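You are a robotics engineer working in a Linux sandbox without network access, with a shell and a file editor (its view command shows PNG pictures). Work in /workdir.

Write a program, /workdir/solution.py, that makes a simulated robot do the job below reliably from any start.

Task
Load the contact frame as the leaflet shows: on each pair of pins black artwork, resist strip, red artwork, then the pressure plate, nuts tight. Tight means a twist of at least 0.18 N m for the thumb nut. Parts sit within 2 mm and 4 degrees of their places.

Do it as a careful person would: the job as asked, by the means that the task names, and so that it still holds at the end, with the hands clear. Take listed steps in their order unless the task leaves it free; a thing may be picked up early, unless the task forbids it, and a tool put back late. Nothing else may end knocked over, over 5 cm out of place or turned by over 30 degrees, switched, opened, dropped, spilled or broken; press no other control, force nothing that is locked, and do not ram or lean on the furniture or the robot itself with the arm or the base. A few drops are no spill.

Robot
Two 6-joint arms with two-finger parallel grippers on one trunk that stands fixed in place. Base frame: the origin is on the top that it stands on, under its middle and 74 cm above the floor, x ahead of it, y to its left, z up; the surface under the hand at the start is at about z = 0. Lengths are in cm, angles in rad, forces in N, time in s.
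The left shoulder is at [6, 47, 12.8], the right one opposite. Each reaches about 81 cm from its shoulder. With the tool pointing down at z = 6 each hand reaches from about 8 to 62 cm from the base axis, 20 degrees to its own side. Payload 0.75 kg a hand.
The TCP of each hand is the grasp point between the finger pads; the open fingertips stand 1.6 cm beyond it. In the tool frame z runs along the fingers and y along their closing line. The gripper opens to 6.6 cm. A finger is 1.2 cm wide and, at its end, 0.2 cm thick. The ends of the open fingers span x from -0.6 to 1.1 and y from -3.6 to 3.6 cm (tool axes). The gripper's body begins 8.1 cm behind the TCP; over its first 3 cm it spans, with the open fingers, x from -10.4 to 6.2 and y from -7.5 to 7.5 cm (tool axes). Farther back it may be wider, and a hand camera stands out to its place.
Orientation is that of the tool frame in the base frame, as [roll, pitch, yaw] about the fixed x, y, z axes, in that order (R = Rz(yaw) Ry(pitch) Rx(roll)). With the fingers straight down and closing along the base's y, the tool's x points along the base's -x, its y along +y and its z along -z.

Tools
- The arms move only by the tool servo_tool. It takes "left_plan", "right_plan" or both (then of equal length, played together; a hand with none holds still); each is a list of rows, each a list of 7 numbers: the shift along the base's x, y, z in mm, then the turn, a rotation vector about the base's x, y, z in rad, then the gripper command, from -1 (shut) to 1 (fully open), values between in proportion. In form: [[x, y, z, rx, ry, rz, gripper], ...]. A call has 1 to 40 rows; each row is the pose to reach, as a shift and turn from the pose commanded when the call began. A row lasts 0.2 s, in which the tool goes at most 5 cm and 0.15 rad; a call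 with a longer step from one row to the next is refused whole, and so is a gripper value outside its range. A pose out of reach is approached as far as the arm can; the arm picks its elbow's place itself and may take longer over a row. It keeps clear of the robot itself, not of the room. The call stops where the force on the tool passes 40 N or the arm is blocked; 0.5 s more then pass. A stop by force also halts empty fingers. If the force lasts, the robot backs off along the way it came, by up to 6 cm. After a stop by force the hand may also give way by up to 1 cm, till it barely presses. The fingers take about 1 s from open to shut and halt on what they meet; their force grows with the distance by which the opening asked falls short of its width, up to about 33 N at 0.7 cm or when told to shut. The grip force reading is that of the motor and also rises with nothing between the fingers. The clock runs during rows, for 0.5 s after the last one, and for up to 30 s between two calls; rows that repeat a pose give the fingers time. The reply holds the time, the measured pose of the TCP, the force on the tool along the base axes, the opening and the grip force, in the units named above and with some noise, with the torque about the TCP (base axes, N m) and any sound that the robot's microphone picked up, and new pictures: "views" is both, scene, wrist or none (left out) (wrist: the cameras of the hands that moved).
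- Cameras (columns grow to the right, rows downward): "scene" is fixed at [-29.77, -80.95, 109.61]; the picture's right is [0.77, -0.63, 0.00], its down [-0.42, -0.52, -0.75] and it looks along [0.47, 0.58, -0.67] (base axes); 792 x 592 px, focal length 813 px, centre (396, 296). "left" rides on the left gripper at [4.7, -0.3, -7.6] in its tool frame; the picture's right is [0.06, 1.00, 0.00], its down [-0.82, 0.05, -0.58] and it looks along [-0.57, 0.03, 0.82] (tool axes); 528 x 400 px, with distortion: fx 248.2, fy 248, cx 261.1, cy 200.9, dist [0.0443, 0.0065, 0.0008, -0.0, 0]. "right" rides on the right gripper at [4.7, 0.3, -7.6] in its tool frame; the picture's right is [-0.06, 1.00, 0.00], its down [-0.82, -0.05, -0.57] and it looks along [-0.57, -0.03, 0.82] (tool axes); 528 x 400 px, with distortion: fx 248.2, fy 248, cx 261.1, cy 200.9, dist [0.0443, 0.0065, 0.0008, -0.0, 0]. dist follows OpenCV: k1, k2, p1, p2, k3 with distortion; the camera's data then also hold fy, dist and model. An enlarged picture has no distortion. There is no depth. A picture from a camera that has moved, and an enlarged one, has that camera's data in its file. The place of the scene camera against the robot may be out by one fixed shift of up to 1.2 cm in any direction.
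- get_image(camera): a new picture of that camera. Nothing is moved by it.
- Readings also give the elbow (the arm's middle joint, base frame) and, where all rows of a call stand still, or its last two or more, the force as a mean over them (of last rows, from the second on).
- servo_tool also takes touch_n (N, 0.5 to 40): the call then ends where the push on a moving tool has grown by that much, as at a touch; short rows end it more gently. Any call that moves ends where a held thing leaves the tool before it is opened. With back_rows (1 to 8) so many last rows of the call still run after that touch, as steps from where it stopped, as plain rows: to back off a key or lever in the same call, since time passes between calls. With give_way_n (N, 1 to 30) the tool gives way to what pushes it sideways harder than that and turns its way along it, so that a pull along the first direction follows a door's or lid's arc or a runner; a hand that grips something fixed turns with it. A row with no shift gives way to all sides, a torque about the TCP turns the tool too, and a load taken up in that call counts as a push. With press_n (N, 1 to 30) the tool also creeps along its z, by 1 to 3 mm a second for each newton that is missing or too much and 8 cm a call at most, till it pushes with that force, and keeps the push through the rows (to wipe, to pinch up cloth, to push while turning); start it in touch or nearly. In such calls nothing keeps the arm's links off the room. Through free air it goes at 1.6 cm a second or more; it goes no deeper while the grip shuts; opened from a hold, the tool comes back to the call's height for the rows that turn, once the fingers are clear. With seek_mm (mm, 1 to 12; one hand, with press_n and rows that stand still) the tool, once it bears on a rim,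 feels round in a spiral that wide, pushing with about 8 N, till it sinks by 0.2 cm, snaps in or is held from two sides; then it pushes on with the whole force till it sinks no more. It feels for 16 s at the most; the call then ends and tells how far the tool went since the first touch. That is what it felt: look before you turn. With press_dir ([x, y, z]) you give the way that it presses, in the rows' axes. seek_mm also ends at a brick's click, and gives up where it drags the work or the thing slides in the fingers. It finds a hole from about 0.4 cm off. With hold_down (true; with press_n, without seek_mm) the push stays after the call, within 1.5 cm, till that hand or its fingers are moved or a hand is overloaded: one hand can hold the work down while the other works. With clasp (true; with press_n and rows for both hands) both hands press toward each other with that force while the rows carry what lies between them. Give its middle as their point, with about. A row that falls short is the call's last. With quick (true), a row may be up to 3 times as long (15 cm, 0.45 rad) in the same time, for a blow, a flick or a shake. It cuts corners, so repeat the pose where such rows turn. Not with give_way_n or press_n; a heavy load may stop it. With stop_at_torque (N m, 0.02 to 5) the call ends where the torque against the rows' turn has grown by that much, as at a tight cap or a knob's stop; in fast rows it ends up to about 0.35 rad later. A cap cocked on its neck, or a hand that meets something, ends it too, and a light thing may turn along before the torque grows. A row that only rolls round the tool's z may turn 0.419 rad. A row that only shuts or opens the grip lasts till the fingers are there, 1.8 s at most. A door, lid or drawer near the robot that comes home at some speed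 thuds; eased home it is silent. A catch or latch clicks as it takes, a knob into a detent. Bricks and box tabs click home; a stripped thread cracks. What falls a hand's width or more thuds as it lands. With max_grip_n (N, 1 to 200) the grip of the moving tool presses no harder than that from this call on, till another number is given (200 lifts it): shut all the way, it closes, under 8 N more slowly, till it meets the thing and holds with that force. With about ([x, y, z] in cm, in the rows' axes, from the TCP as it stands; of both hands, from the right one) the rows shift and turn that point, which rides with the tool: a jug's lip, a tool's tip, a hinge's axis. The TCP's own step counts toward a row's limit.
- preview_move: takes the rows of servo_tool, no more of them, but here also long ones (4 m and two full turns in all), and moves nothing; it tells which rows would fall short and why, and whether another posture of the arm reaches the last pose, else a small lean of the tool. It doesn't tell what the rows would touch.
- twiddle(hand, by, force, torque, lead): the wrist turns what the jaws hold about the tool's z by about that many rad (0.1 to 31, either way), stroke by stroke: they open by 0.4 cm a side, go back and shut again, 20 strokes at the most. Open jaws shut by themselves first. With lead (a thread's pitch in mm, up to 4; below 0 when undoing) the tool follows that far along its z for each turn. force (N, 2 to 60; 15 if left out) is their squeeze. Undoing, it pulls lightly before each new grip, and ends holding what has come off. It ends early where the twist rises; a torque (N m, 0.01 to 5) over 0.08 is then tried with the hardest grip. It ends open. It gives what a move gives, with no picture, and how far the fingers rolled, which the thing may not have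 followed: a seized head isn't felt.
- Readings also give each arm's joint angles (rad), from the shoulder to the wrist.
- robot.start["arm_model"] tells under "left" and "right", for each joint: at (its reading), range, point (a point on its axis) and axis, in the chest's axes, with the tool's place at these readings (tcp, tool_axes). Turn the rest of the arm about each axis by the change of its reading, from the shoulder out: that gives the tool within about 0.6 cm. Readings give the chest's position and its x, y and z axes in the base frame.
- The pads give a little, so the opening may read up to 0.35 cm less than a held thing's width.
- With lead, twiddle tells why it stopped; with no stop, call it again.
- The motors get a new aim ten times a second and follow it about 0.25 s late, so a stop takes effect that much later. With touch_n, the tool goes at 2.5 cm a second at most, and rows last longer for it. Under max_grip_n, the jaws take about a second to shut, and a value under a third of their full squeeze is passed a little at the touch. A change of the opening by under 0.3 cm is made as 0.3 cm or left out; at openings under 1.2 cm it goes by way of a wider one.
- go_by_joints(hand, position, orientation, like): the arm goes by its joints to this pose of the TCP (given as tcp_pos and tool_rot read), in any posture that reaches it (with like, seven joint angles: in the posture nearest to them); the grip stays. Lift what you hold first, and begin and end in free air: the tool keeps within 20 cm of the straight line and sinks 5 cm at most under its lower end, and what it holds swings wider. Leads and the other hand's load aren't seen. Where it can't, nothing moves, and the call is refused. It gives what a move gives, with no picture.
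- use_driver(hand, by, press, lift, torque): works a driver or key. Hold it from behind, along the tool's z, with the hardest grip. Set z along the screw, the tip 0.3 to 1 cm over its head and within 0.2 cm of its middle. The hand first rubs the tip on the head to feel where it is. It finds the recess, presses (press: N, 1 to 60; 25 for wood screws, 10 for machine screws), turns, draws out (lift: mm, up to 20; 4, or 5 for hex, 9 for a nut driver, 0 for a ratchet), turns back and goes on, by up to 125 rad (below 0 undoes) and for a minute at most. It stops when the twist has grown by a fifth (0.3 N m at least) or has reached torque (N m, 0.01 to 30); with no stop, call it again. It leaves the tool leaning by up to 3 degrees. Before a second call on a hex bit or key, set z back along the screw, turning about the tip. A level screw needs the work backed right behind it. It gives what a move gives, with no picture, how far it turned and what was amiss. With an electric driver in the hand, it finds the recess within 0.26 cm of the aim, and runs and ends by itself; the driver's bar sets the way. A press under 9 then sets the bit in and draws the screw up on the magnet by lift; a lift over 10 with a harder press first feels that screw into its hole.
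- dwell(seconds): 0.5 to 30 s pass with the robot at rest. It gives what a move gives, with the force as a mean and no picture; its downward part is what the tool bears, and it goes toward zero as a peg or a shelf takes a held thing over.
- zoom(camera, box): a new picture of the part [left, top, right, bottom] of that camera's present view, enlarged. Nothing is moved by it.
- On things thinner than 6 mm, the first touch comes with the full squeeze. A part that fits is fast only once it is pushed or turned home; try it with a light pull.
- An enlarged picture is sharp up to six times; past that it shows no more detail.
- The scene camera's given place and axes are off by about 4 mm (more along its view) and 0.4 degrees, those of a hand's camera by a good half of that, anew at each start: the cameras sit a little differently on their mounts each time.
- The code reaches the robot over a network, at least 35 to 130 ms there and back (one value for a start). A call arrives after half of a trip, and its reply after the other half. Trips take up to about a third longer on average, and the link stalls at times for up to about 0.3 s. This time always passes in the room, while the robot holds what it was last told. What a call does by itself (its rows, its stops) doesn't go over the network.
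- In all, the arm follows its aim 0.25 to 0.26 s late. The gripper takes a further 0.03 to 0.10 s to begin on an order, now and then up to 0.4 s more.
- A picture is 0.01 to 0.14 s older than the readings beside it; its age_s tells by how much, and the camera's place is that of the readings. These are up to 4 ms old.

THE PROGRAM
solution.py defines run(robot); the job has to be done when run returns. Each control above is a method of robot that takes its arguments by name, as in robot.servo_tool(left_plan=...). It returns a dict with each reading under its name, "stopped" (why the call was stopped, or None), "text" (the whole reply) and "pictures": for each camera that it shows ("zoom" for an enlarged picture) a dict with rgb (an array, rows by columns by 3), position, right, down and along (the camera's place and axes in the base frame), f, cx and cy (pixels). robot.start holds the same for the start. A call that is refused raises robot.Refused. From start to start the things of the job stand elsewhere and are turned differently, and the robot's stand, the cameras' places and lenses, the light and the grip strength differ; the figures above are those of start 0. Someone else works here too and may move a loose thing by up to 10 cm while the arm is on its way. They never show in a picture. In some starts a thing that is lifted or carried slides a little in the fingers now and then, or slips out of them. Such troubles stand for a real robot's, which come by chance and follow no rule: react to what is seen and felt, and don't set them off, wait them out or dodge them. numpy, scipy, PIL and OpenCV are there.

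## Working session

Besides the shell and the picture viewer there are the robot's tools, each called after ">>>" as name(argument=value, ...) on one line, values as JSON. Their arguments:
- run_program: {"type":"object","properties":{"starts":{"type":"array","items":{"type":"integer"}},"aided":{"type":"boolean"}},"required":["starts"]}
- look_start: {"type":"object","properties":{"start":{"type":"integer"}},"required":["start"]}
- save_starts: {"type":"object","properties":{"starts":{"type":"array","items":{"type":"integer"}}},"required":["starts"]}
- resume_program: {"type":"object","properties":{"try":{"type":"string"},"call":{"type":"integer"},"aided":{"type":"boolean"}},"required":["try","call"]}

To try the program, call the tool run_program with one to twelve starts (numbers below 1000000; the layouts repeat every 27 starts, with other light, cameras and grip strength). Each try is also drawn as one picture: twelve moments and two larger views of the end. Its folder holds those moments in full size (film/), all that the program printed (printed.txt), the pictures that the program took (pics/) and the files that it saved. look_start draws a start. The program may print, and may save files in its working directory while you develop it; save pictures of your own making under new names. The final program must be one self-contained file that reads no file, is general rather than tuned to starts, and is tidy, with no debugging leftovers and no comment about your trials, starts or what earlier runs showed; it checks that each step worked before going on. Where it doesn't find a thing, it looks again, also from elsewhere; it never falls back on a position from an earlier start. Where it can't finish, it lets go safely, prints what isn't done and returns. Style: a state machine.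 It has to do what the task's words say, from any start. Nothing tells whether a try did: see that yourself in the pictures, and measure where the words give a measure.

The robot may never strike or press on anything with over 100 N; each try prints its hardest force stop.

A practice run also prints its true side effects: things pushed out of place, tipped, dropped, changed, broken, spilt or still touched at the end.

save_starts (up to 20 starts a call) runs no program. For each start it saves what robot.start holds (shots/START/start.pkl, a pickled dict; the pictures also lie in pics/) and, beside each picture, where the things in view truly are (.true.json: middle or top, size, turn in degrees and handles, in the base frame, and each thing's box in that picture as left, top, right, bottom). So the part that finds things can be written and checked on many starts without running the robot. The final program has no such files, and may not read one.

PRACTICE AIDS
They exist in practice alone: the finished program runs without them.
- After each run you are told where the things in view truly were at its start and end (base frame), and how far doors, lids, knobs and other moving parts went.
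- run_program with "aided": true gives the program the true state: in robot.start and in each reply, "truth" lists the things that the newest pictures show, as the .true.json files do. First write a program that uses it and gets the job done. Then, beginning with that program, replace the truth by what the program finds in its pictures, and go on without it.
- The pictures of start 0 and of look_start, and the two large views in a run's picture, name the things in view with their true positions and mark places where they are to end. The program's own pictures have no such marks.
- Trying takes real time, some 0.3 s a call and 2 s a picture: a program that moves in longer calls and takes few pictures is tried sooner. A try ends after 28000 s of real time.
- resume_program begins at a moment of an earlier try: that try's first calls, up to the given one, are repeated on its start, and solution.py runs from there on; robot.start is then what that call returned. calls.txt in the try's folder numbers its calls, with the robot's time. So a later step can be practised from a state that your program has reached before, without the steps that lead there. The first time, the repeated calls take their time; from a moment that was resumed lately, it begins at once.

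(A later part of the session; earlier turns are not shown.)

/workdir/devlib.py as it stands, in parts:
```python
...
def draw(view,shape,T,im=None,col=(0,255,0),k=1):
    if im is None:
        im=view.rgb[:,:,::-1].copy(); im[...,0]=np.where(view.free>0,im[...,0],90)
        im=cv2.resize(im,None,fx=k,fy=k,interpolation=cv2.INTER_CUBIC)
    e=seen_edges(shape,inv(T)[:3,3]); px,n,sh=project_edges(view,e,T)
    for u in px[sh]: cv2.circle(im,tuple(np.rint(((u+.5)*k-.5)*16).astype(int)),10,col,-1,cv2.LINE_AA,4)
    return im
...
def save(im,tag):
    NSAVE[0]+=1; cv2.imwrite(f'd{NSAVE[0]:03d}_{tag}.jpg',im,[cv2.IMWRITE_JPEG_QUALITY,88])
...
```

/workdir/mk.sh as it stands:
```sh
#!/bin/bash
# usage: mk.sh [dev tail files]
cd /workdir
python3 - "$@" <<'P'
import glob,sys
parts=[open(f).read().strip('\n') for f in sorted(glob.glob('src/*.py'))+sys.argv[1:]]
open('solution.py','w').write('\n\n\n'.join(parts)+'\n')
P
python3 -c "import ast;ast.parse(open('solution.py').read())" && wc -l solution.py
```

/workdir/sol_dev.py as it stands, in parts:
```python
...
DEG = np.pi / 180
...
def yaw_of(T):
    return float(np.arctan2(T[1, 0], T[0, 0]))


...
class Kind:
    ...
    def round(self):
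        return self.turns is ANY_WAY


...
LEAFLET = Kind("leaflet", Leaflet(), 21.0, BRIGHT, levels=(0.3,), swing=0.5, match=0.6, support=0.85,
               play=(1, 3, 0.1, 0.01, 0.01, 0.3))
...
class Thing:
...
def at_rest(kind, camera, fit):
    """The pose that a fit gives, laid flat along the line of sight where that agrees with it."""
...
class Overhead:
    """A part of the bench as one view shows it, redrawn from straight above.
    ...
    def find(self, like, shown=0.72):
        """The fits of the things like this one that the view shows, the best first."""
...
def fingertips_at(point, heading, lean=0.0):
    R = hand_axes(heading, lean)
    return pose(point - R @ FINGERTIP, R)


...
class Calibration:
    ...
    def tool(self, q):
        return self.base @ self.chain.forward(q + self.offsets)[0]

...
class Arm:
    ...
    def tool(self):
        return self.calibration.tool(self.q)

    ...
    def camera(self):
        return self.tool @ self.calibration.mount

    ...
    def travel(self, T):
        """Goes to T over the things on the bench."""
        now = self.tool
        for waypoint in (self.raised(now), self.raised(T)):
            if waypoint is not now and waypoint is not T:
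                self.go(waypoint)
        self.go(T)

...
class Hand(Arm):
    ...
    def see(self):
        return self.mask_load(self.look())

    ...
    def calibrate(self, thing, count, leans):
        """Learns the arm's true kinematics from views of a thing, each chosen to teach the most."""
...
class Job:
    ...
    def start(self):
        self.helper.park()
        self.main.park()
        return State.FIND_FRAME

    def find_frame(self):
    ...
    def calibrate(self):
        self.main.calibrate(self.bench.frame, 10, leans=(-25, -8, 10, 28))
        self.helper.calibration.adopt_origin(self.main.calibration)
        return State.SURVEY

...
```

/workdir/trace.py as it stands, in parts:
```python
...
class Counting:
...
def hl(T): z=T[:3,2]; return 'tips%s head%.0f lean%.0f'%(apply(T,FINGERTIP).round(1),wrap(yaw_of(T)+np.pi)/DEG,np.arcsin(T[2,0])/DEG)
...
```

```bash
cd /workdir && cat src/40_arm.py; cat src/30_shapes.py
```

```text
# ---------------------------------------------------------------------------
# An arm: its kinematics, their calibration from pictures, and its moves
# ---------------------------------------------------------------------------

DOWN = np.diag([-1.0, 1.0, -1.0])
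FINGERTIP = np.array([0.28, 0.0, 1.62])     # middle of the fingers' ends, in tool axes
TRAVEL_HEIGHT = 9.0


class Trouble(Exception):
    """A step did not work out; the text says what was seen or felt."""


class NotSeen(Trouble):
    def __init__(self, thing):
        super().__init__(f"the {thing.kind.name} is not seen at {thing.at.round(1)}")
        self.thing = thing


class BadHold(Trouble):
    """The load cannot be put in its place as it lies in the fingers."""


class Stopped(Trouble):
    """The robot ended a move early."""


def hand_axes(heading, lean=0.0):
    """Fingers down, the hand camera looking toward heading; lean swings its gaze downward."""
    return rot(Z_AXIS * heading) @ rot(Y_AXIS * lean) @ DOWN


def fingertips_at(point, heading, lean=0.0):
    R = hand_axes(heading, lean)
    return pose(point - R @ FINGERTIP, R)


def twists(axes, points, at):
    """Columns: the shift of point at and the turn, for a unit turn about each axis."""
    return np.vstack([np.cross(axes, at - points).T, np.transpose(axes)])


class Chain:
    """The six joints as the robot describes them."""

    def __init__(self, start, side):
        model, chest = start["arm_model"][side], np.array(start["chest position"])
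        self.used = [k for k, axis in enumerate(model["axis"]) if norm(axis) > 0.5]
        self.at, self.range = (np.array(model[key])[self.used] for key in ("at", "range"))
        self.points = np.array(model["point"])[self.used] + chest
        self.axes = unit(np.array(model["axis"])[self.used])
        axes = Rotation.from_matrix(np.transpose(model["tool_axes"])).as_matrix()
        self.tool = pose(model["tcp"] + chest, axes)
        self.shoulder = self.points[1]
        self.low = self.range[:, 0] + (0.03, 0.03, 0.35, 1.4, 2.0, 0.03)
        self.high = self.range[:, 1] - (0.03, 0.03, 0.03, 1.4, 0.03, 0.03)

    def forward(self, q):
        """The tool's pose, and the axes of the joints with a point on each."""
        T, axes, points = np.eye(4), [], []
        for axis, point, angle in zip(self.axes, self.points, q - self.at):
            axes.append(T[:3, :3] @ axis)
            points.append(T[:3, :3] @ point + T[:3, 3])
            R = rot(axis * angle)
            T = T @ pose(point - R @ point, R)
        return T @ self.tool, np.array(axes), np.array(points)

    def solve(self, T, q):
        """The joint angles near q that give pose T, or None."""
        for _ in range(40):
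            now, axes, points = self.forward(q)
            gap = pose_gap(now, T)
            if np.abs(gap).max() < 1e-5:
                return np.r_[q[:5], wrap(q[5])]
            step = np.linalg.lstsq(twists(axes, points, now[:3, 3]), gap, rcond=1e-6)[0]
            q = q + step * min(1.0, 0.4 / np.abs(step[:5]).max())
        return None

    def posture(self, T):
        """The elbow-up joint angles for pose T, or None where they come near a limit."""
        here, there = (P[:2, 3] - self.shoulder[:2] for P in (self.tool, T))
        swing = wrap(np.arctan2(there[1], there[0]) - np.arctan2(here[1], here[0]))
        q = np.array([self.at[0] + swing * self.axes[0, 2], 0.2, 1.5, 0.0, 1.4, 0.0])
        gap = pose_gap(self.forward(q)[0], T)
        q[5] = gap[5]
        q = self.solve(T, q)
        return q if q is not None and np.all((q > self.low) & (q < self.high)) else None

    def strain(self, q):
        """A cost that grows with the wrist's roll and toward the joints' limits and the trunk."""
        elbow, wrist = self.forward(q)[2][[2, 4], :2]
        forearm = np.linalg.norm(np.linspace(elbow, wrist, 12), axis=1).min()
        trunk = min(forearm - 18, wrist[0] - 14 + max(0, abs(wrist[1]) - 20) / 4)
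        room = np.r_[np.minimum(q - self.low, self.high - q) - (0.07, 0.07, 0.15, 0.2, 0.05, 0.12), trunk]
        tight = np.maximum(1 - room / (0.2, 0.2, 0.4, 0.2, 0.2, 0.15, 2.5), 0)
        return 0.2 * abs(q[5]) + 2.5 * tight @ tight if room.min() > 0 else np.inf


class Calibration:
    """What lies between the readings and the real arm: joint offsets, the arm's base, the camera's mount."""
    NOISE = np.r_[[0.025] * 3, [0.08 * DEG] * 3]

    def __init__(self, chain, mount):
        self.chain, self.given_mount = chain, mount
        self.prior = np.r_[[2.5 * DEG] * 6, 2.0, 2.0, 1.0, 0.5 * DEG, 0.5 * DEG, 2 * DEG, [0.2] * 3, [0.3 * DEG] * 3]
        self.covariance = np.diag(self.prior ** 2)
        self.sightings = []
        self.take(np.zeros(18))

    def take(self, values):
        self.values, self.offsets = values, values[:6]
        foot = pose(self.chain.points[0])
        self.base = moved(foot, values[6:12]) @ inv(foot)
        self.mount = moved(self.given_mount, values[12:])

    def adopt_origin(self, other):
        """The bench's coordinates are off the robot's by one shift, which the other arm has found."""
        self.take(np.r_[self.values[:6], other.values[6:9], self.values[9:]])

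    def tool(self, q):
        return self.base @ self.chain.forward(q + self.offsets)[0]

    def slopes(self, q, in_camera):
        """The pose of a thing that the camera sees so, and how each value changes it (its own axes)."""
        tool, axes, points = self.chain.forward(q + self.offsets)
        tool, axes, points = self.base @ tool, axes @ self.base[:3, :3].T, apply(self.base, points)
        camera = tool @ self.mount
        T, R, none = camera @ in_camera, tool[:3, :3], np.zeros((3, 3))
        J = np.hstack([twists(axes, points, T[:3, 3]),
                       np.vstack([np.eye(3), none]), twists(np.eye(3), points[0], T[:3, 3]),
                       np.vstack([R, none]), twists(R.T, camera[:3, 3], T[:3, 3])])
        return T, np.kron(np.eye(2), T[:3, :3].T) @ J

    def doubt(self, q, in_camera):
        """How far off a thing's place in the camera may be, along and about its own axes."""
        J = self.slopes(q, in_camera)[1]
        return np.sqrt(np.diag(J @ self.covariance @ J.T))

    def gain(self, q, in_camera):
        """How much a sighting of a thing at that pose in the camera would teach."""
        J = self.slopes(q, in_camera)[1] / (self.NOISE * norm(in_camera[:3, 3]) / 15)[:, None]
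        return np.linalg.slogdet(np.eye(6) + J @ self.covariance @ J.T)[1]

    def learn(self, q, fit, known):
        """Adds a sighting of a thing whose pose on the bench is known."""
        self.sightings.append((q, fit.T, known, np.linalg.inv(fit.covariance + np.diag(self.NOISE ** 2))))
        for _ in range(2):
            information, pull = np.diag(self.prior ** -2.0), -self.values / self.prior ** 2
            for q, in_camera, known, weight in self.sightings:
                T, J = self.slopes(q, in_camera)
                off = inv(T) @ known
                miss = np.r_[off[:3, 3], rot_vector(off[:3, :3])]
                expected = np.linalg.inv(weight) + J @ self.covariance @ J.T
                weight = weight / (1 + miss @ np.linalg.solve(expected, miss) / 20)
                information += J.T @ weight @ J
                pull += J.T @ weight @ miss
            self.take(self.values + np.linalg.solve(information, pull))
        self.covariance = np.linalg.inv(information)


class Slack:
    """Learns how far each joint trails its command, so that the command can lead it by as much.

    The trail is made of friction, the sag under the arm's weight, a part that varies from move to
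    move, and the error in the commanded pose as it is reckoned here.
    """
    SCATTER = np.array([2.0, 2.5, 4.0, 2.0, 3.0, 2.5]) * 1e-3

    def __init__(self, chain):
        self.chain = chain
        friction, sag = np.array([[2.6, 17, 6.5, 3, 4, 2.8], [0, 19, 11, 70, 35, 0]]) * 1e-3
        self.values = np.r_[np.zeros(6), friction, sag, 0, 0, 0.45, 0, -0.006, 0]
        spread = np.r_[self.SCATTER, friction / 4, sag / 3, [0.2] * 3, [0.004] * 3]
        self.covariance = np.diag(spread ** 2)

    def slopes(self, q, sides):
        T, axes, points = self.chain.forward(q)
        lever = np.cross(axes, apply(T, (0, 0, -12)) - points)[:, 2] / 40
        load = np.r_[1, 0.18 + 0.82 * abs(lever[1]), 1, 1, 1, 1]
        own = np.eye(6)
        own[3:, 3:] = T[:3, :3]
        reckoning = np.linalg.lstsq(twists(axes, points, T[:3, 3]), own, rcond=1e-4)[0]
        return np.hstack([np.eye(6), np.diag(sides * load), np.diag(lever), -reckoning])

    def command(self, q, sides=0.0):
        """The command that holds the joints at q; sides, from -1 to 1, is which way it pulls them."""
        return q + self.slopes(q, sides) @ self.values

    def sides(self, q, command):
        middle = self.command(q)
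        return (command - middle) / (self.command(q, 1.0) - middle)

    def restart(self):
        """After a stop the robot takes the measured pose as its command."""
        self.values[18:] = self.covariance[18:] = self.covariance[:, 18:] = 0
        self.covariance[18:, 18:] = np.diag(np.r_[[0.1] * 3, [0.002] * 3] ** 2)

    def learn(self, q, command, travel, last_leg):
        """After a free move: a joint that moved to the end trails by its full friction."""
        kept = np.r_[[np.exp(-0.03 - norm(travel) / 0.25)] * 6, np.ones(18)]
        self.values *= kept
        self.covariance *= np.outer(kept, kept)
        self.covariance[:6, :6] += np.diag((1 - kept[:6] ** 2) * self.SCATTER ** 2)
        sides = self.sides(q, command)
        moving = (np.abs(last_leg) > 1.5e-3) & (travel * last_leg > 0)
        use = moving | (np.abs(sides) > 1)
        H = self.slopes(q, np.sign(np.where(moving, last_leg, sides)))[use]
        noise = np.diag((0.5 * self.SCATTER + 0.02 * np.minimum(np.abs(last_leg), 0.1))[use] ** 2)
        gain = self.covariance @ H.T @ np.linalg.inv(H @ self.covariance @ H.T + noise)
        self.values += gain @ ((command - q)[use] - H @ self.values)
        self.values[6:12] = np.maximum(self.values[6:12], 1e-3)
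        self.covariance -= gain @ H @ self.covariance


class Arm:
    FINGER = np.array([(0.66, 0.0, 2.0), (0.66, 0.25, 2.0), (-0.2, 0.0, 1.75), (-0.2, 0.25, 1.75),
                       (2.35, 0.0, -4.3), (2.75, 0.5, -4.7), (2.55, 2.6, -4.2), (2.2, 2.7, -5.5),
                       (-1.0, 0.0, -3.0), (-1.0, 0.0, -6.0), (1.0, 4.0, -7.0), (2.3, 3.3, -4.6)])

    def __init__(self, robot, side):
        self.robot, self.side = robot, side
        self.chain = Chain(robot.start, side)
        self.slack, self.grip = Slack(self.chain), 1.0
        self.shunned = []   # poses that something kept the hand from
        self.read(robot.start)
        self.command = self.chain.solve(pose(self.chain.forward(self.q)[0][:3, 3], DOWN), self.q)
        camera = View(robot.start["pictures"][side]).read_pose
        self.calibration = Calibration(self.chain, inv(self.chain.forward(self.q)[0]) @ camera)

    def read(self, reply):
        """Takes the joint angles that best agree with both the read angles and the read pose."""
        side = self.side
        R = Rotation.from_euler("xyz", reply[side + "_tool_rot"]).as_matrix()
        q = np.array(reply[side + "_joint angles"])[self.chain.used]
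        T, axes, points = self.chain.forward(q)
        trust = np.array([0.04] * 3 + [0.7] * 3)
        J = twists(axes, points, T[:3, 3]) * trust[:, None]
        gap = pose_gap(T, pose(reply[side + "_tcp_pos"], R)) * trust
        self.q = q + np.linalg.solve(J.T @ J + np.eye(6), J.T @ gap)
        self.opening = reply[side + "_opening"]
        self.twist = -R[:, 2] @ reply[side + "_wrist_torque"]
        return reply

    @property
    def tool(self):
        return self.calibration.tool(self.q)

    @property
    def camera(self):
        return self.tool @ self.calibration.mount

    def posture(self, T):
        """The joint readings at which the tool truly is at T, or None."""
        q = self.chain.posture(inv(self.calibration.base) @ T)
        return None if q is None else q - self.calibration.offsets

    def call(self, tool, **arguments):
        reply = self.read(getattr(self.robot, tool)(**arguments))
        if reply["stopped"] or "out of reach" in reply["text"]:
            self.command = self.q
            self.slack.restart()
            raise Stopped(f"the {self.side} hand stopped: {reply['stopped'] or 'out of reach'}")
        return reply

    def plan(self, commands):
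        """Joint commands as rows for the robot."""
        begin, rows, turned = self.chain.forward(self.command)[0], [], np.zeros(3)
        for command in commands:
            way, short = np.split(pose_gap(begin, self.chain.forward(command)[0]), 2)
            turned = min(short, short - 2 * np.pi * unit(short), key=lambda each: norm(each - turned))
            rows.append(np.r_[10 * way, turned, self.grip].tolist())
        return {self.side + "_plan": rows}

    def play(self, commands, **options):
        """Sends joint commands, as rows of a permitted length."""
        rows = [self.command]
        for command in commands:
            gap = pose_gap(*(self.chain.forward(c)[0] for c in (rows[-1], command)))
            count = int(max(norm(gap[:3]) / 4.4, norm(gap[3:]) / 0.138)) + 1
            rows += list(np.linspace(rows[-1], command, count + 1)[1:])
        for leg in np.array_split(rows[1:], (len(rows) + 38) // 40):
            reply = self.call("servo_tool", **self.plan(leg), **options)
            self.command = leg[-1]
        return reply

    def route(self, start, goal, stride=1):
        """Joint angles, row by row, that take the TCP straight to a goal and ease off at the end."""
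        model = self.calibration
        begin, T = model.tool(start), model.tool(goal)
        span = max(norm(T[:3, 3] - begin[:3, 3]) / 3.5, norm(pose_gap(begin, T)[3:]) / 0.12,
                   np.abs(goal - start).max() / 0.12, 1e-6)
        count = int(np.ceil(span / stride))
        shares = np.arange(1, count + 1) / count
        if count > 1:
            shares = np.insert(shares, -1, 1 - 0.25 / count)
        route = []
        for share in shares:
            q = start + share * (goal - start)
            way = pose(begin[:3, 3] + share * (T[:3, 3] - begin[:3, 3]), model.tool(q)[:3, :3])
            straight = self.chain.solve(inv(model.base) @ way, q + model.offsets)
            route.append(q if straight is None else straight - model.offsets)
        return route

    def go(self, T, touching=False):
        """Moves the tool straight to its true pose T; touching, where it may meet something."""
        goal = self.posture(T)
        if goal is None:
            raise Trouble(f"the {self.side} hand cannot reach {T[:3, 3].round(1)}")
        route = np.array([self.q, self.q] + self.route(self.q, goal))
        travels = route[2:] - route[:-2]
        resting = np.clip(self.slack.sides(self.q, self.command), -0.5, 0.5)
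        sides = np.where(np.abs(travels) > 6e-4, np.sign(travels), resting)
        self.play([self.slack.command(q, side) for q, side in zip(route[2:], sides)])
        if not touching:
            self.slack.learn(self.q, self.command, self.q - route[0], travels[-1])

    def swing(self, T):
        """Goes to T joint by joint, well above the bench."""
        goal, angles = self.posture(T), np.zeros(7)
        aim, angles[self.chain.used] = self.chain.forward(goal)[0], goal
        self.call("go_by_joints", hand=self.side, position=aim[:3, 3].tolist(), like=angles.tolist(),
                  orientation=Rotation.from_matrix(aim[:3, :3]).as_euler("xyz").tolist())
        self.command = goal
        self.slack.restart()

    def lifted(self, T, rise):
        """Pose T lifted, and drawn in or pushed out as far as the arm's reach requires."""
        inward = unit((self.chain.shoulder - T[:3, 3]) * (1, 1, 0))
        choices = [pose(rise * (Z_AXIS + pull * inward)) @ T for pull in (0, 0.4, 0.8, -0.4, 1.4)]
        return next((P for P in choices if self.posture(P) is not None), choices[0])

    def raised(self, T):
        """Pose T lifted to travelling height."""
        rise = TRAVEL_HEIGHT - apply(T, FINGERTIP)[2]
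        return self.lifted(T, rise) if rise > 1.5 else T

    def travel(self, T):
        """Goes to T over the things on the bench."""
        now = self.tool
        for waypoint in (self.raised(now), self.raised(T)):
            if waypoint is not now and waypoint is not T:
                self.go(waypoint)
        self.go(T)

    def may_travel(self, T):
        """Whether the robot would let the arm go to T, with some room to its trunk and its own base."""
        stops = [self.q] + [self.posture(P) for P in (self.raised(self.tool), self.raised(T), T)]
        if any(q is None for q in stops):
            return False
        for P, toward in product((T, self.raised(T)), (np.zeros(3), self.chain.shoulder)):
            nearer = self.posture(pose(unit((toward - T[:3, 3]) * (1, 1, 0))) @ P)
            stops += [] if nearer is None else [nearer]
        route = [q for a, b in zip(stops, stops[1:]) for q in self.route(a, b, stride=4)]
        plan = self.plan([self.slack.command(q) for q in route[:40]])
        return "every row is in reach" in self.robot.preview_move(**plan)["text"]

    def miss(self, T, points=(FINGERTIP,)):
        """The largest sideways and vertical distances of these tool points from where T has them."""
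        gaps = apply(T, points) - apply(self.tool, points)
        return np.linalg.norm(gaps[:, :2], axis=1).max(), np.abs(gaps[:, 2]).max()

    def settle(self, T, points=(FINGERTIP,), sideways=0.08, vertical=0.15, touching=False):
        """Goes to T and corrects till the tool is there within the tolerances, or gives up near it.

        With touching, a finger may meet the bench somewhat before that.
        """
        slack = copy.deepcopy(self.slack)
        for tries in range(8):
            excess = np.subtract(self.miss(T, points), (sideways, vertical))
            if excess.max() <= 0:
                return
            if tries > 2 and np.any(excess > (0.3, 0.8 if touching else 0.3)):
                self.slack = slack
                self.shunned.append(T)
                raise Trouble(f"the {self.side} hand is held off {T[:3, 3].round(1)}")
            self.go(T, touching=touching)

    def dip_slope(self, point):
        """How a tool point moves for each radian of the shoulder alone."""
        _, axes, points = self.chain.forward(self.q + self.calibration.offsets)
        base = self.calibration.base
        return np.cross(base[:3, :3] @ axes[1], apply(self.tool, point) - apply(base, points[1]))

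    def dip(self, depth, point, wiggle=0.0):
        """Lowers the tool by the shoulder alone, so that friction holds the other joints in line.

        With wiggle (cm) the waist and wrist then circle, which lets a chamfer draw the part in.
        """
        travel = np.eye(6)[1] * depth / -self.dip_slope(point)[2]
        low = self.slack.command(self.q + travel, np.sign(travel))
        commands = [low - travel * share for share in (1.0, 0.6, 0.3, 0.0)]
        if wiggle:
            swing = self.slack.values[6:12] + wiggle / np.array([40, 40, 35, 20, 22, 6])
            commands += [low + swing * (np.cos(a), 0, 0, 0, np.sin(a), np.cos(1.5 * a))
                         for a in np.arange(8) * np.pi / 2] + [low]
        self.play(commands)

    def roll(self, angle, press=False, **options):
        """Turns the last joint alone to this reading; with press, the shoulder bears down by some newtons."""
        route = np.linspace(self.q, np.r_[self.q[:5], angle], min(int(abs(angle - self.q[5]) / 0.06) + 2, 41))
        try:
            self.play([self.slack.command(q, 1.6 * press * np.eye(6)[1]) for q in route[1:]], **options)
        except Stopped as stop:
            if "torque" not in str(stop):
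                raise

    def set_fingers(self, opening, force=None):
        """Opens or shuts the fingers where the hand stands, and returns the opening that they got to."""
        self.grip = float(np.clip(2 * opening / FULL_OPENING - 1, -1, 1))
        options = {} if force is None else {"max_grip_n": force}
        resting = self.slack.command(self.q)
        self.play([resting] if opening else [(resting + self.command) / 2] * 3, **options)
        return self.opening

    def look(self):
        self.call("dwell", seconds=0.5)
        return self.mask_fingers(View(self.robot.get_image(camera=self.side)["pictures"][self.side]))

    def zoom(self, view, points, margin=0.5):
        """An enlarged view round these points (camera axes), from the same place as view."""
        pixels = view.pixels(points)
        room = margin * view.f[0] / points[:, 2].min()
        half = max((np.ptp(pixels, axis=0) / 2 + room) / view.size) * view.size
        half = np.clip(half, view.size / 10, view.size / 2 - 1)
        middle = np.clip((pixels.min(0) + pixels.max(0)) / 2, half, view.size - half)
        box = np.rint(np.r_[middle - half, middle + half]).astype(int).tolist()
        return self.mask_fingers(View(self.robot.zoom(camera=self.side, box=box)["pictures"]["zoom"]))

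    def mask_fingers(self, view):
        for side in (-1, 1):
            corners = (self.FINGER + (0, self.opening / 2, 0)) * (1, side, 1)
            seen = apply(inv(self.calibration.mount), corners)
            pixels = seen[:, :2] / np.maximum(seen[:, 2:], 0.5) * view.f + view.centre
            cv2.fillConvexPoly(view.free, cv2.convexHull(np.rint(pixels).astype(np.int32)), 0)
        view.free = cv2.erode(view.free, np.ones((7, 7), np.uint8), iterations=round(view.f[0] / 250))
        return view

    def view_pose(self, point, distance, heading, lean, row=-0.3):
        """The tool pose from which the camera has point this far off, above the fingers in its picture."""
        R = hand_axes(heading, lean)
        return pose(point - R @ apply(self.calibration.mount, distance * unit((0, row, 1))), R)
# ---------------------------------------------------------------------------
# The things' shapes. Each has its origin in the middle of its underside.
# ---------------------------------------------------------------------------


def reverse(tone):
    return -np.asarray(tone)


class Pin:
    radius, length = 0.397, 3.4

    def __init__(self, sunk=0.0):
        self.sunk = sunk
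        self.solids = [rod((0, 0), self.radius, (sunk, self.length - 0.12))]

    def edges(self, eye):
        top = circle((0, 0, self.length), 0.275, EITHER, count=12)
        rim = circle((0, 0, self.length - 0.12), self.radius, EITHER, count=16)
        sides = rod_sides(eye, (0, 0), self.radius, (self.sunk + 0.1, self.length - 0.2), EITHER)
        return Edges.join([top, rim, sides])


class HeldPin(Pin):
    """A pin between the fingers, which shows both its ends."""

    def edges(self, eye):
        return Edges.join([circle((0, 0, 0.12), self.radius, EITHER, count=32),
                           circle((0, 0, self.length), 0.275, EITHER),
                           circle((0, 0, self.length - 0.12), self.radius, EITHER),
                           rod_sides(eye, (0, 0), self.radius, (0.15, 1.6), EITHER)])


class Holder:
    half, top = (7.8, 1.4), 1.4
    sockets = [(x, 0.0, 0.4) for x in (-6.0, -2.0, 2.0, 6.0)]
    solids = [block((0, 0), half, (0, top))]

    def edges(self, eye):
        return box_outline(eye, (0, 0), self.half, (0, self.top), DARK, silhouette=True)


class Frame:
    half, base, top, stud_top = (7.98, 11.98), 1.135, 2.4, 5.4
    beds, studs = (-5.0, 5.0), (-10.0, 10.0)
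    sockets = [(x, y, 1.2) for y in (-5.0, 5.0) for x in (-5.6, 5.6)]
    body = ([block((0, 0), half, (0, base))] + [block((0, y), (6.9, 1.9), (1.2, 2.4)) for y in beds]
            + [rod((0, y), 0.3, (1.2, 5.34)) for y in studs])

    def __init__(self, seats=()):
        self.seats = seats

    @property
    def solids(self):
        return self.body + [solid.placed(shift(*seat.at))
                            for seat in self.seats if seat.filled for solid in seat.shape.solids]

    def edges(self, eye):
        parts = [box_outline(eye, (0, 0), self.half, (0, self.base), BRIGHT, 0.4, 0.3)]
        for y in self.beds:
            stack = [seat for seat in self.seats if seat.filled and seat.at[:2] == (0, y)]
            parts.append(stack[-1].shape.outline(eye, 0.3).placed(shift(*stack[-1].at)) if stack
                         else box_outline(eye, (0, y), (6.9, 1.9), (0, self.top), BRIGHT))
        parts += [rod_sides(eye, (0, y), 0.3, (1.5, 5.3), EITHER, 0.5) for y in self.studs]
        for seat in self.seats[:len(self.sockets)]:
            parts.append(seat.shape.edges(eye - seat.at).placed(shift(*seat.at)) if seat.filled
                         else circle((*seat.at[:2], self.top), 0.4, DARK))
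        return Edges.join(parts)


class Strip:
    """An artwork or a resist strip; its length lies along x."""
    half, holes = (6.75, 2.5), (-5.6, 5.6)

    def __init__(self, tone, thickness, face, hole):
        self.tone, self.top, self.face, self.hole = tone, thickness, face, hole
        self.solids = [block((0, 0), self.half, (0, thickness))]

    def outline(self, eye, weight=1.0):
        return box_outline(eye, (0, 0), self.face, (0, self.top), self.tone, weight)

    def edges(self, eye):
        parts = [self.outline(eye)]
        parts += [circle((x, 0, self.top), self.hole, reverse(self.tone)) for x in self.holes]
        return Edges.join(parts)


class Berth:
    """The stretch of the two rails on which one strip lies."""
    top = 1.4
    solids = [block((x, 0), (0.55, 4.0), (0, 1.4)) for x in (-3.6, 3.6)]


class Plate:
    """The pressure plate; its length lies along y and its handle along x."""
    half, top, handle_top = (4.2, 11.8), 0.8, 3.4
    solids = ([block((0, y), (4.2, half), (0, 0.8)) for y, half in ((-9.9, 1.9), (0, 2.0), (9.9, 1.9))]
              + [block((x, 0), (0.35, 11.8), (0, 0.8)) for x in (-3.85, 3.85)]
              + [block((0, 0), (2.5, 0.7), (top, handle_top))])

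    def edges(self, eye):
        parts = [box_outline(eye, (0, 0), self.half, (0, self.top), DARK, silhouette=True)]
        parts += [box_outline(eye, (0, y), (3.5, 3.0), (self.top, 0), reverse(DARK), silhouette=True)
                  for y in (-5.0, 5.0)]
        return Edges.join(parts)


class Nut:
    radius, top, pitch, ribs = 1.28, 1.6, 0.1, 24
    solids = [rod((0, 0), radius, (0, top - 0.05))]

    def edges(self, eye):
        return Edges.join([circle((0, 0, self.top), 1.26, EITHER, count=48),
                           circle((0, 0, self.top), 0.335, DARK)])


class Leaflet:
    """The board that leans back along x, with its origin in the middle of its lower edge."""
    face = shift(z=0.3) @ turn(Y_AXIS, 30 * DEG)
    solids = [block((0.3, 0), (0.3, 21.0), (0, 29.7)).placed(face)]

    def edges(self, eye):
        parts = [line((0, -21, 0), (0, 21, 0), Z_AXIS, BRIGHT, step=0.5)]
        parts += [line((0, y, 0), (0, y, 5), -y * Y_AXIS / 21, BRIGHT, step=0.25) for y in (-21, 21)]
        return Edges.join(parts).placed(self.face)
```

>>> look_start(start=263)

```text
t: 0.0
left_tcp_pos: [31.51, 34.56, 28.24]
left_tool_rot: [3.137, -0.007, -3.141]
left_wrist_force: [0.5, -0.2, -0.1]
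left_wrist_torque: [0.0, -0.01, 0.01]
left_opening: 6.6
left_grasp_force: 0.1
left_joint angles: [0.454, -0.23, 0.0, 1.639, -0.002, 1.742, 0.454]
left_elbow: [4.99, 47.48, 43.41]
right_tcp_pos: [28.97, 0.62, 21.25]
right_tool_rot: [-3.128, -0.007, -3.14]
right_wrist_force: [-0.8, -2.0, -1.4]
right_wrist_torque: [0.04, 0.0, 0.01]
right_opening: 6.6
right_grasp_force: 0.1
right_joint angles: [1.121, 0.787, 0.0, 0.393, 0.002, 1.977, 1.119]
right_elbow: [17.1, -24.09, 29.79]
chest position: [0.03, 0.0, 12.81]
chest axes: [[1.0, 0.0, 0.0], [0.0, 1.0, 0.0], [0.0, 0.0, 1.0]]
pictures: runs/110_start263/pics/000_scene.png, runs/110_start263/pics/000_right.png, runs/110_start263/pics/000_left.png
```

```bash
cd /workdir && ls -d runs/10[5-9]_* | tail -30; cat devlib.py; cat trace.py
```

```text
runs/105_start195
runs/105_start203
runs/105_start206
runs/105_start221
runs/105_start224
runs/105_start229
runs/105_start230
runs/105_start233
runs/105_start238
runs/105_start241
runs/105_start319
runs/105_start400
runs/106_start241
runs/107_start241
runs/108_start203
runs/108_start224
runs/108_start233
runs/108_start243
runs/108_start244
runs/108_start247
runs/108_start250
runs/108_start252
runs/108_start255
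runs/108_start258
runs/108_start261
runs/108_start263
runs/109_start238
runs/109_start252
runs/109_start263
runs/109_start290
# ---- development helpers (not in the final program)
import pickle, time, sys
np.set_printoptions(suppress=True,linewidth=200,precision=2)
def draw(view,shape,T,im=None,col=(0,255,0),k=1):
    if im is None:
        im=view.rgb[:,:,::-1].copy(); im[...,0]=np.where(view.free>0,im[...,0],90)
        im=cv2.resize(im,None,fx=k,fy=k,interpolation=cv2.INTER_CUBIC)
    e=seen_edges(shape,inv(T)[:3,3]); px,n,sh=project_edges(view,e,T)
    for u in px[sh]: cv2.circle(im,tuple(np.rint(((u+.5)*k-.5)*16).astype(int)),10,col,-1,cv2.LINE_AA,4)
    return im
NSAVE=[0]
def save(im,tag):
    NSAVE[0]+=1; cv2.imwrite(f'd{NSAVE[0]:03d}_{tag}.jpg',im,[cv2.IMWRITE_JPEG_QUALITY,88])
def show(T): return '%s %s'%(T[:3,3],rot_vector(T[:3,:3])/DEG)
def extra(r): return [l for l in r['text'].split('\n') if l and not l.startswith(('left_','right_','chest','t:','left joints allow','right joints allow','truth'))]
# ---- tracing (development only)
LOG=open('log.txt','w',buffering=1); CALLS=[0]; DBG={'fits':True}
def log(*a): print('[%d]'%CALLS[0],*a,file=LOG)
class Counting:
    def __init__(s,r): s.r=r; s.start=r.start; s.Refused=r.Refused; s.t=0
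    def __getattr__(s,n):
        f=getattr(s.r,n)
        def g(**k):
            CALLS[0]+=1; r=f(**k); s.t=r.get('t',s.t)
            if 'left_wrist_torque' in r: s.tq=r['left_wrist_torque'][2]
            if 'truth' in r: s.truth=r['truth']
            if n in('servo_tool','dwell'):
                x=[l for l in extra(r) if not l.startswith(('servo_tool','dwell'))]
                if r['stopped'] or any(w in r['text'] for w in('sound','thud','click','crack','reach','short')): log('REPLY',r['stopped'],[l for l in x if not l.startswith('stopped')])
            if n=='preview_move' and 'every row is in reach' not in r['text']: log('   preview',r['text'][:DBG.get('n',260)].replace('\n',' | '))
            return r
        return g
_fit=fit_shape; INSEARCH=[0]
_best=best_fit
def best_fit(views,shape,T,freedom,reach,starts,**k):
    r=_best(views,shape,T,freedom,reach,starts,**k)
    if not INSEARCH[0]:
        im=draw(views[-1],shape,r.T); cv2.putText(im,'%d s%.2f v%.2f'%(CALLS[0],r.support,r.shown),(330,18),0,.55,(255,255,255),1,cv2.LINE_AA); save(im,type(shape).__name__)
        log('   fit d%03d'%NSAVE[0],type(shape).__name__,'s%.2f v%.2f d%.0f'%(r.support,r.shown,norm(T[:3,3])),show(inv(T)@r.T))
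    return r
def wrapm(cls,name,fmt=None,search=False):
    f=getattr(cls,name)
    def g(s,*a,**k):
        INSEARCH[0]+=search
        try: r=f(s,*a,**k)
        except Exception as e:
            if fmt: log('  ',name,'RAISED',e)
            raise
        finally: INSEARCH[0]-=search
        if fmt:
            t=fmt(s,a,r)
            if t: log('  ',name,t)
        return r
    setattr(cls,name,g)
def th(t): return '%s(%.1f,%.1f,%.2f|%.0f)'%(t.kind.name,*t.at,yaw_of(t.T)/DEG)
def hl(T): z=T[:3,2]; return 'tips%s head%.0f lean%.0f'%(apply(T,FINGERTIP).round(1),wrap(yaw_of(T)+np.pi)/DEG,np.arcsin(T[2,0])/DEG)
wrapm(Overhead,'find',None,True); wrapm(Overhead,'things',lambda s,a,r:' '.join(th(t) for t in r),True)
wrapm(Hand,'first_allowed',lambda s,a,r:a[0] and '%s n%d '%(s.side,len(a[0]))+('None' if r is None else 'k%d cost%.1f %s'%([c is r for c in a[0]].index(True),r.cost,hl(r.T))))
wrapm(Arm,'set_fingers',lambda s,a,r:'%s -> %s tips%s'%(a,r,apply(s.tool,FINGERTIP)))
wrapm(Arm,'dip',lambda s,a,r:'%.2f mark%s'%(a[0],apply(inv(s.bench.frame.T)@s.tool,apply(s.load.T,s.load.kind.marks) if s.load else FINGERTIP).round(2).tolist()))
wrapm(Arm,'settle',lambda s,a,r:'miss %.2f %.2f'%s.miss(*a[:2]))
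wrapm(Arm,'roll',lambda s,a,r:s.grip==-1 and '%.2f q6 %.2f tw %.2f open %.2f %s'%(a[0],s.q[5],s.twist,s.opening,apply(s.tool,NUT_IN_HAND)))
def tyaw(s):
    t=[t for t in getattr(s.robot,'truth',[]) if t['name']=='thumb nut' and norm((np.array(t['centre'])-s.tool[:3,3])[:2])<4]
    return t and t[0]['yaw']
wrapm(Hand,'knurl',lambda s,a,r:'%.1f truth %s'%(r/DEG,tyaw(s)),True); wrapm(Hand,'tighten',lambda s,a,r:str(r))
wrapm(Hand,'sight',lambda s,a,r:('nut at %s'%(s.camera@r.T)[:3,3]) if a[0].kind is NUT else None)
_col=colour_of
def colour_of(view,shape,T):
    r=_col(view,shape,T)
    if r is None and isinstance(shape,(Nut,Leaflet,Frame)): log('   no colour',type(shape).__name__,T[:3,3])
    return r
for st in State:
    if st is not State.DONE:
        def mk(n):
            f=getattr(Job,n)
            def g(s):
                if n!='next_step': log(n.upper(),'t=%.0f'%s.robot.t,s.hand.side,(s.seat.kind.name,s.seat.at) if s.seat else '',th(s.part) if s.part else '')
                if n=='recover':
                    log('TROUBLE',s.trouble)
                    if not isinstance(s.trouble,Trouble):
                        import traceback; tb=''.join(traceback.format_exception(type(s.trouble),s.trouble,s.trouble.__traceback__)); log('UNFORESEEN',tb); print('UNFORESEEN',tb[-100:])
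                return f(s)
            setattr(Job,n,g)
        mk(st.name.lower())
wrapm(Hand,'sees_seated',lambda s,a,r:'' if r else 'NO')
def run(robot):
    t0=time.process_time(); j=Job(Counting(robot)); j.run(); print('cpu %.0f'%(time.process_time()-t0),[round(s.twist,2) for s in j.bench.seats[-2:]])
_col2=colour_of
def colour_of(view,shape,T):
    r=_col2(view,shape,T)
    if isinstance(shape,Pin):
        c=view.sample(view.pixels(apply(T,[(0,0,3.4)]))[None])[0,0]; log('   pin colour',r is BRIGHT,c.round(),np.percentile(view.rgb[::4,::4,0],90),'d%.0f'%norm(T[:3,3]))
    return r
_settle=Arm.settle; _go=Arm.go; INSET=[]
def settle_(s,T,*a,**k):
    INSET.append([])
    try: return _settle(s,T,*a,**k)
    finally:
        L=INSET.pop()
        if len(L)>3 or sys.exc_info()[0]:
            for l in L: log('      go',l)
def go_(s,T,touching=False):
    _go(s,T,touching)
    if INSET: INSET[-1].append('%s dq%s lead%s q%s'%((apply(s.tool,FINGERTIP)-apply(T,FINGERTIP)).round(2),((s.q-s.posture(T))*1e3).round(1),((s.command-s.q)*1e3).round(1),s.q.round(2)))
Arm.settle=settle_; Arm.go=go_
def colvals(view,shape,T):
    edges = seen_edges(shape, inv(T)[:3, 3])
    edges = edges.only((edges.tone == edges.tone[0]).all(1) & (np.abs(edges.along[:, 2]) < 0.1))
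    edges = edges.only(project_edges(view, edges, T)[2])
    if len(edges.at) == 0: return None
    pixels = view.pixels(apply(T, edges.at + 0.45 * edges.inward))
    return [int(v) for v in np.r_[np.median(view.sample(pixels[None])[0], axis=0),np.percentile(view.rgb[::4, ::4, 0], 90)]]
COL=open('col.txt','w',buffering=1)
_hf=Hand.fit
def hf(s,view,thing,*a):
    r=_hf(s,view,thing,*a)
    if thing.kind in (BLACK,RESIST,RED_FILM,PLATE): print(CALLS[0],thing.kind.name.split()[0],'%.2f %.2f'%(r.support,r.shown),colvals(view,thing.shape,r.T),_col(view,thing.shape,r.T) is thing.kind.colour,file=COL)
    return r
Hand.fit=hf
_sf=Arm.set_fingers
def sf(s,opening,force=None):
    a=apply(s.tool,FINGERTIP); sd=s.slack.sides(s.q,s.command); r=_sf(s,opening,force); d=apply(s.tool,FINGERTIP)-a
    if opening==0 and abs(d[2])>0.12: log('   RISE',d,'sides',sd,'fric',(s.slack.values[6:12]*1e3).round(1))
    return r
Arm.set_fingers=sf
_cal=Hand.calibrate
def cal_(s,thing,*a,**k):
    try: return _cal(s,thing,*a,**k)
    finally:
        c=s.calibration; log('CALIBRATED',s.side,len(c.sightings),'gauge',s.bench.frame.at[:2]-(31,19),'%.1f'%(yaw_of(s.bench.frame.T)/DEG),'base',c.values[6:9],c.values[9:12]/DEG,'joints',c.values[:6]/DEG,'mount',c.values[12:15])
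Hand.calibrate=cal_
```

View /workdir/runs/110_start263/pics/000_scene.png

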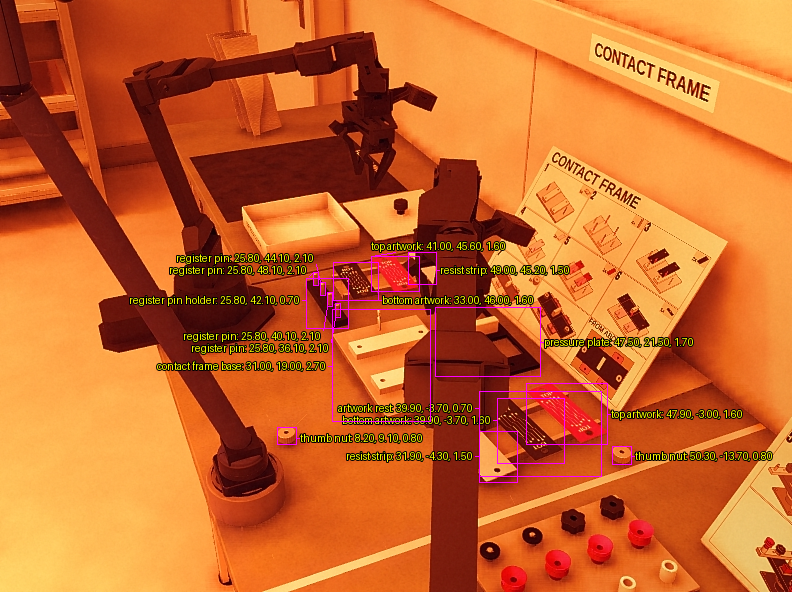

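```bash
cd /workdir && grep -n -v "preview\|fit d" runs/109_start263/log.txt | grep -n -i "right\|CALIB\|TROUBLE" | head -40
```

```text
3:3:[3] CALIBRATE t=4 left  
14:24:[54] CALIBRATED left 10 gauge [ 0.13 -1.79] -0.0 base [ 0.04 -1.73  0.  ] [0.02 0.48 0.03] joints [-0.05 -0.45 -0.15  0.44  0.03 -1.66] mount [ 0.08 -0.02  0.17]
```

```bash
cd /workdir && cat > x_leaf.py <<'E'
# ---- neighbour leaflet (development only)
def run(robot):
    j=Job(Counting(robot)); j.start(); j.find_frame(); j.calibrate()
    g=j.bench.frame.at-(31,19,0); h=j.helper
    for k in range(2):
        if k: h.travel(fingertips_at(np.r_[h.chain.shoulder[:2]+(24,10),24],0.0,10*DEG))
        view=h.see(); pickle.dump((view,h.camera,g),open('leaf%d.pkl'%k,'wb')) if 0 else None
        t0=time.process_time()
        fits=Overhead(view,h.camera,h.tool[:3,3]+(20,0,0),35).find(Thing(LEAFLET,np.eye(4)),shown=0.3)
        print(hl(h.tool),[('%s yaw%.1f s%.2f v%.2f sp%.2f'%((at_rest(LEAFLET,h.camera,f)[:3,3]-g).round(1),yaw_of(h.camera@f.T)/DEG,f.support,f.shown,f.spread)) for f in fits],'%.1fs'%(time.process_time()-t0))
        im=view.rgb[:,:,::-1].copy()
        for f in fits: im=draw(view,LEAFLET.shape,f.T,im)
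        save(im,'leaf')
E
./mk.sh devlib.py trace.py x_leaf.py
```

```text
2236 solution.py
```

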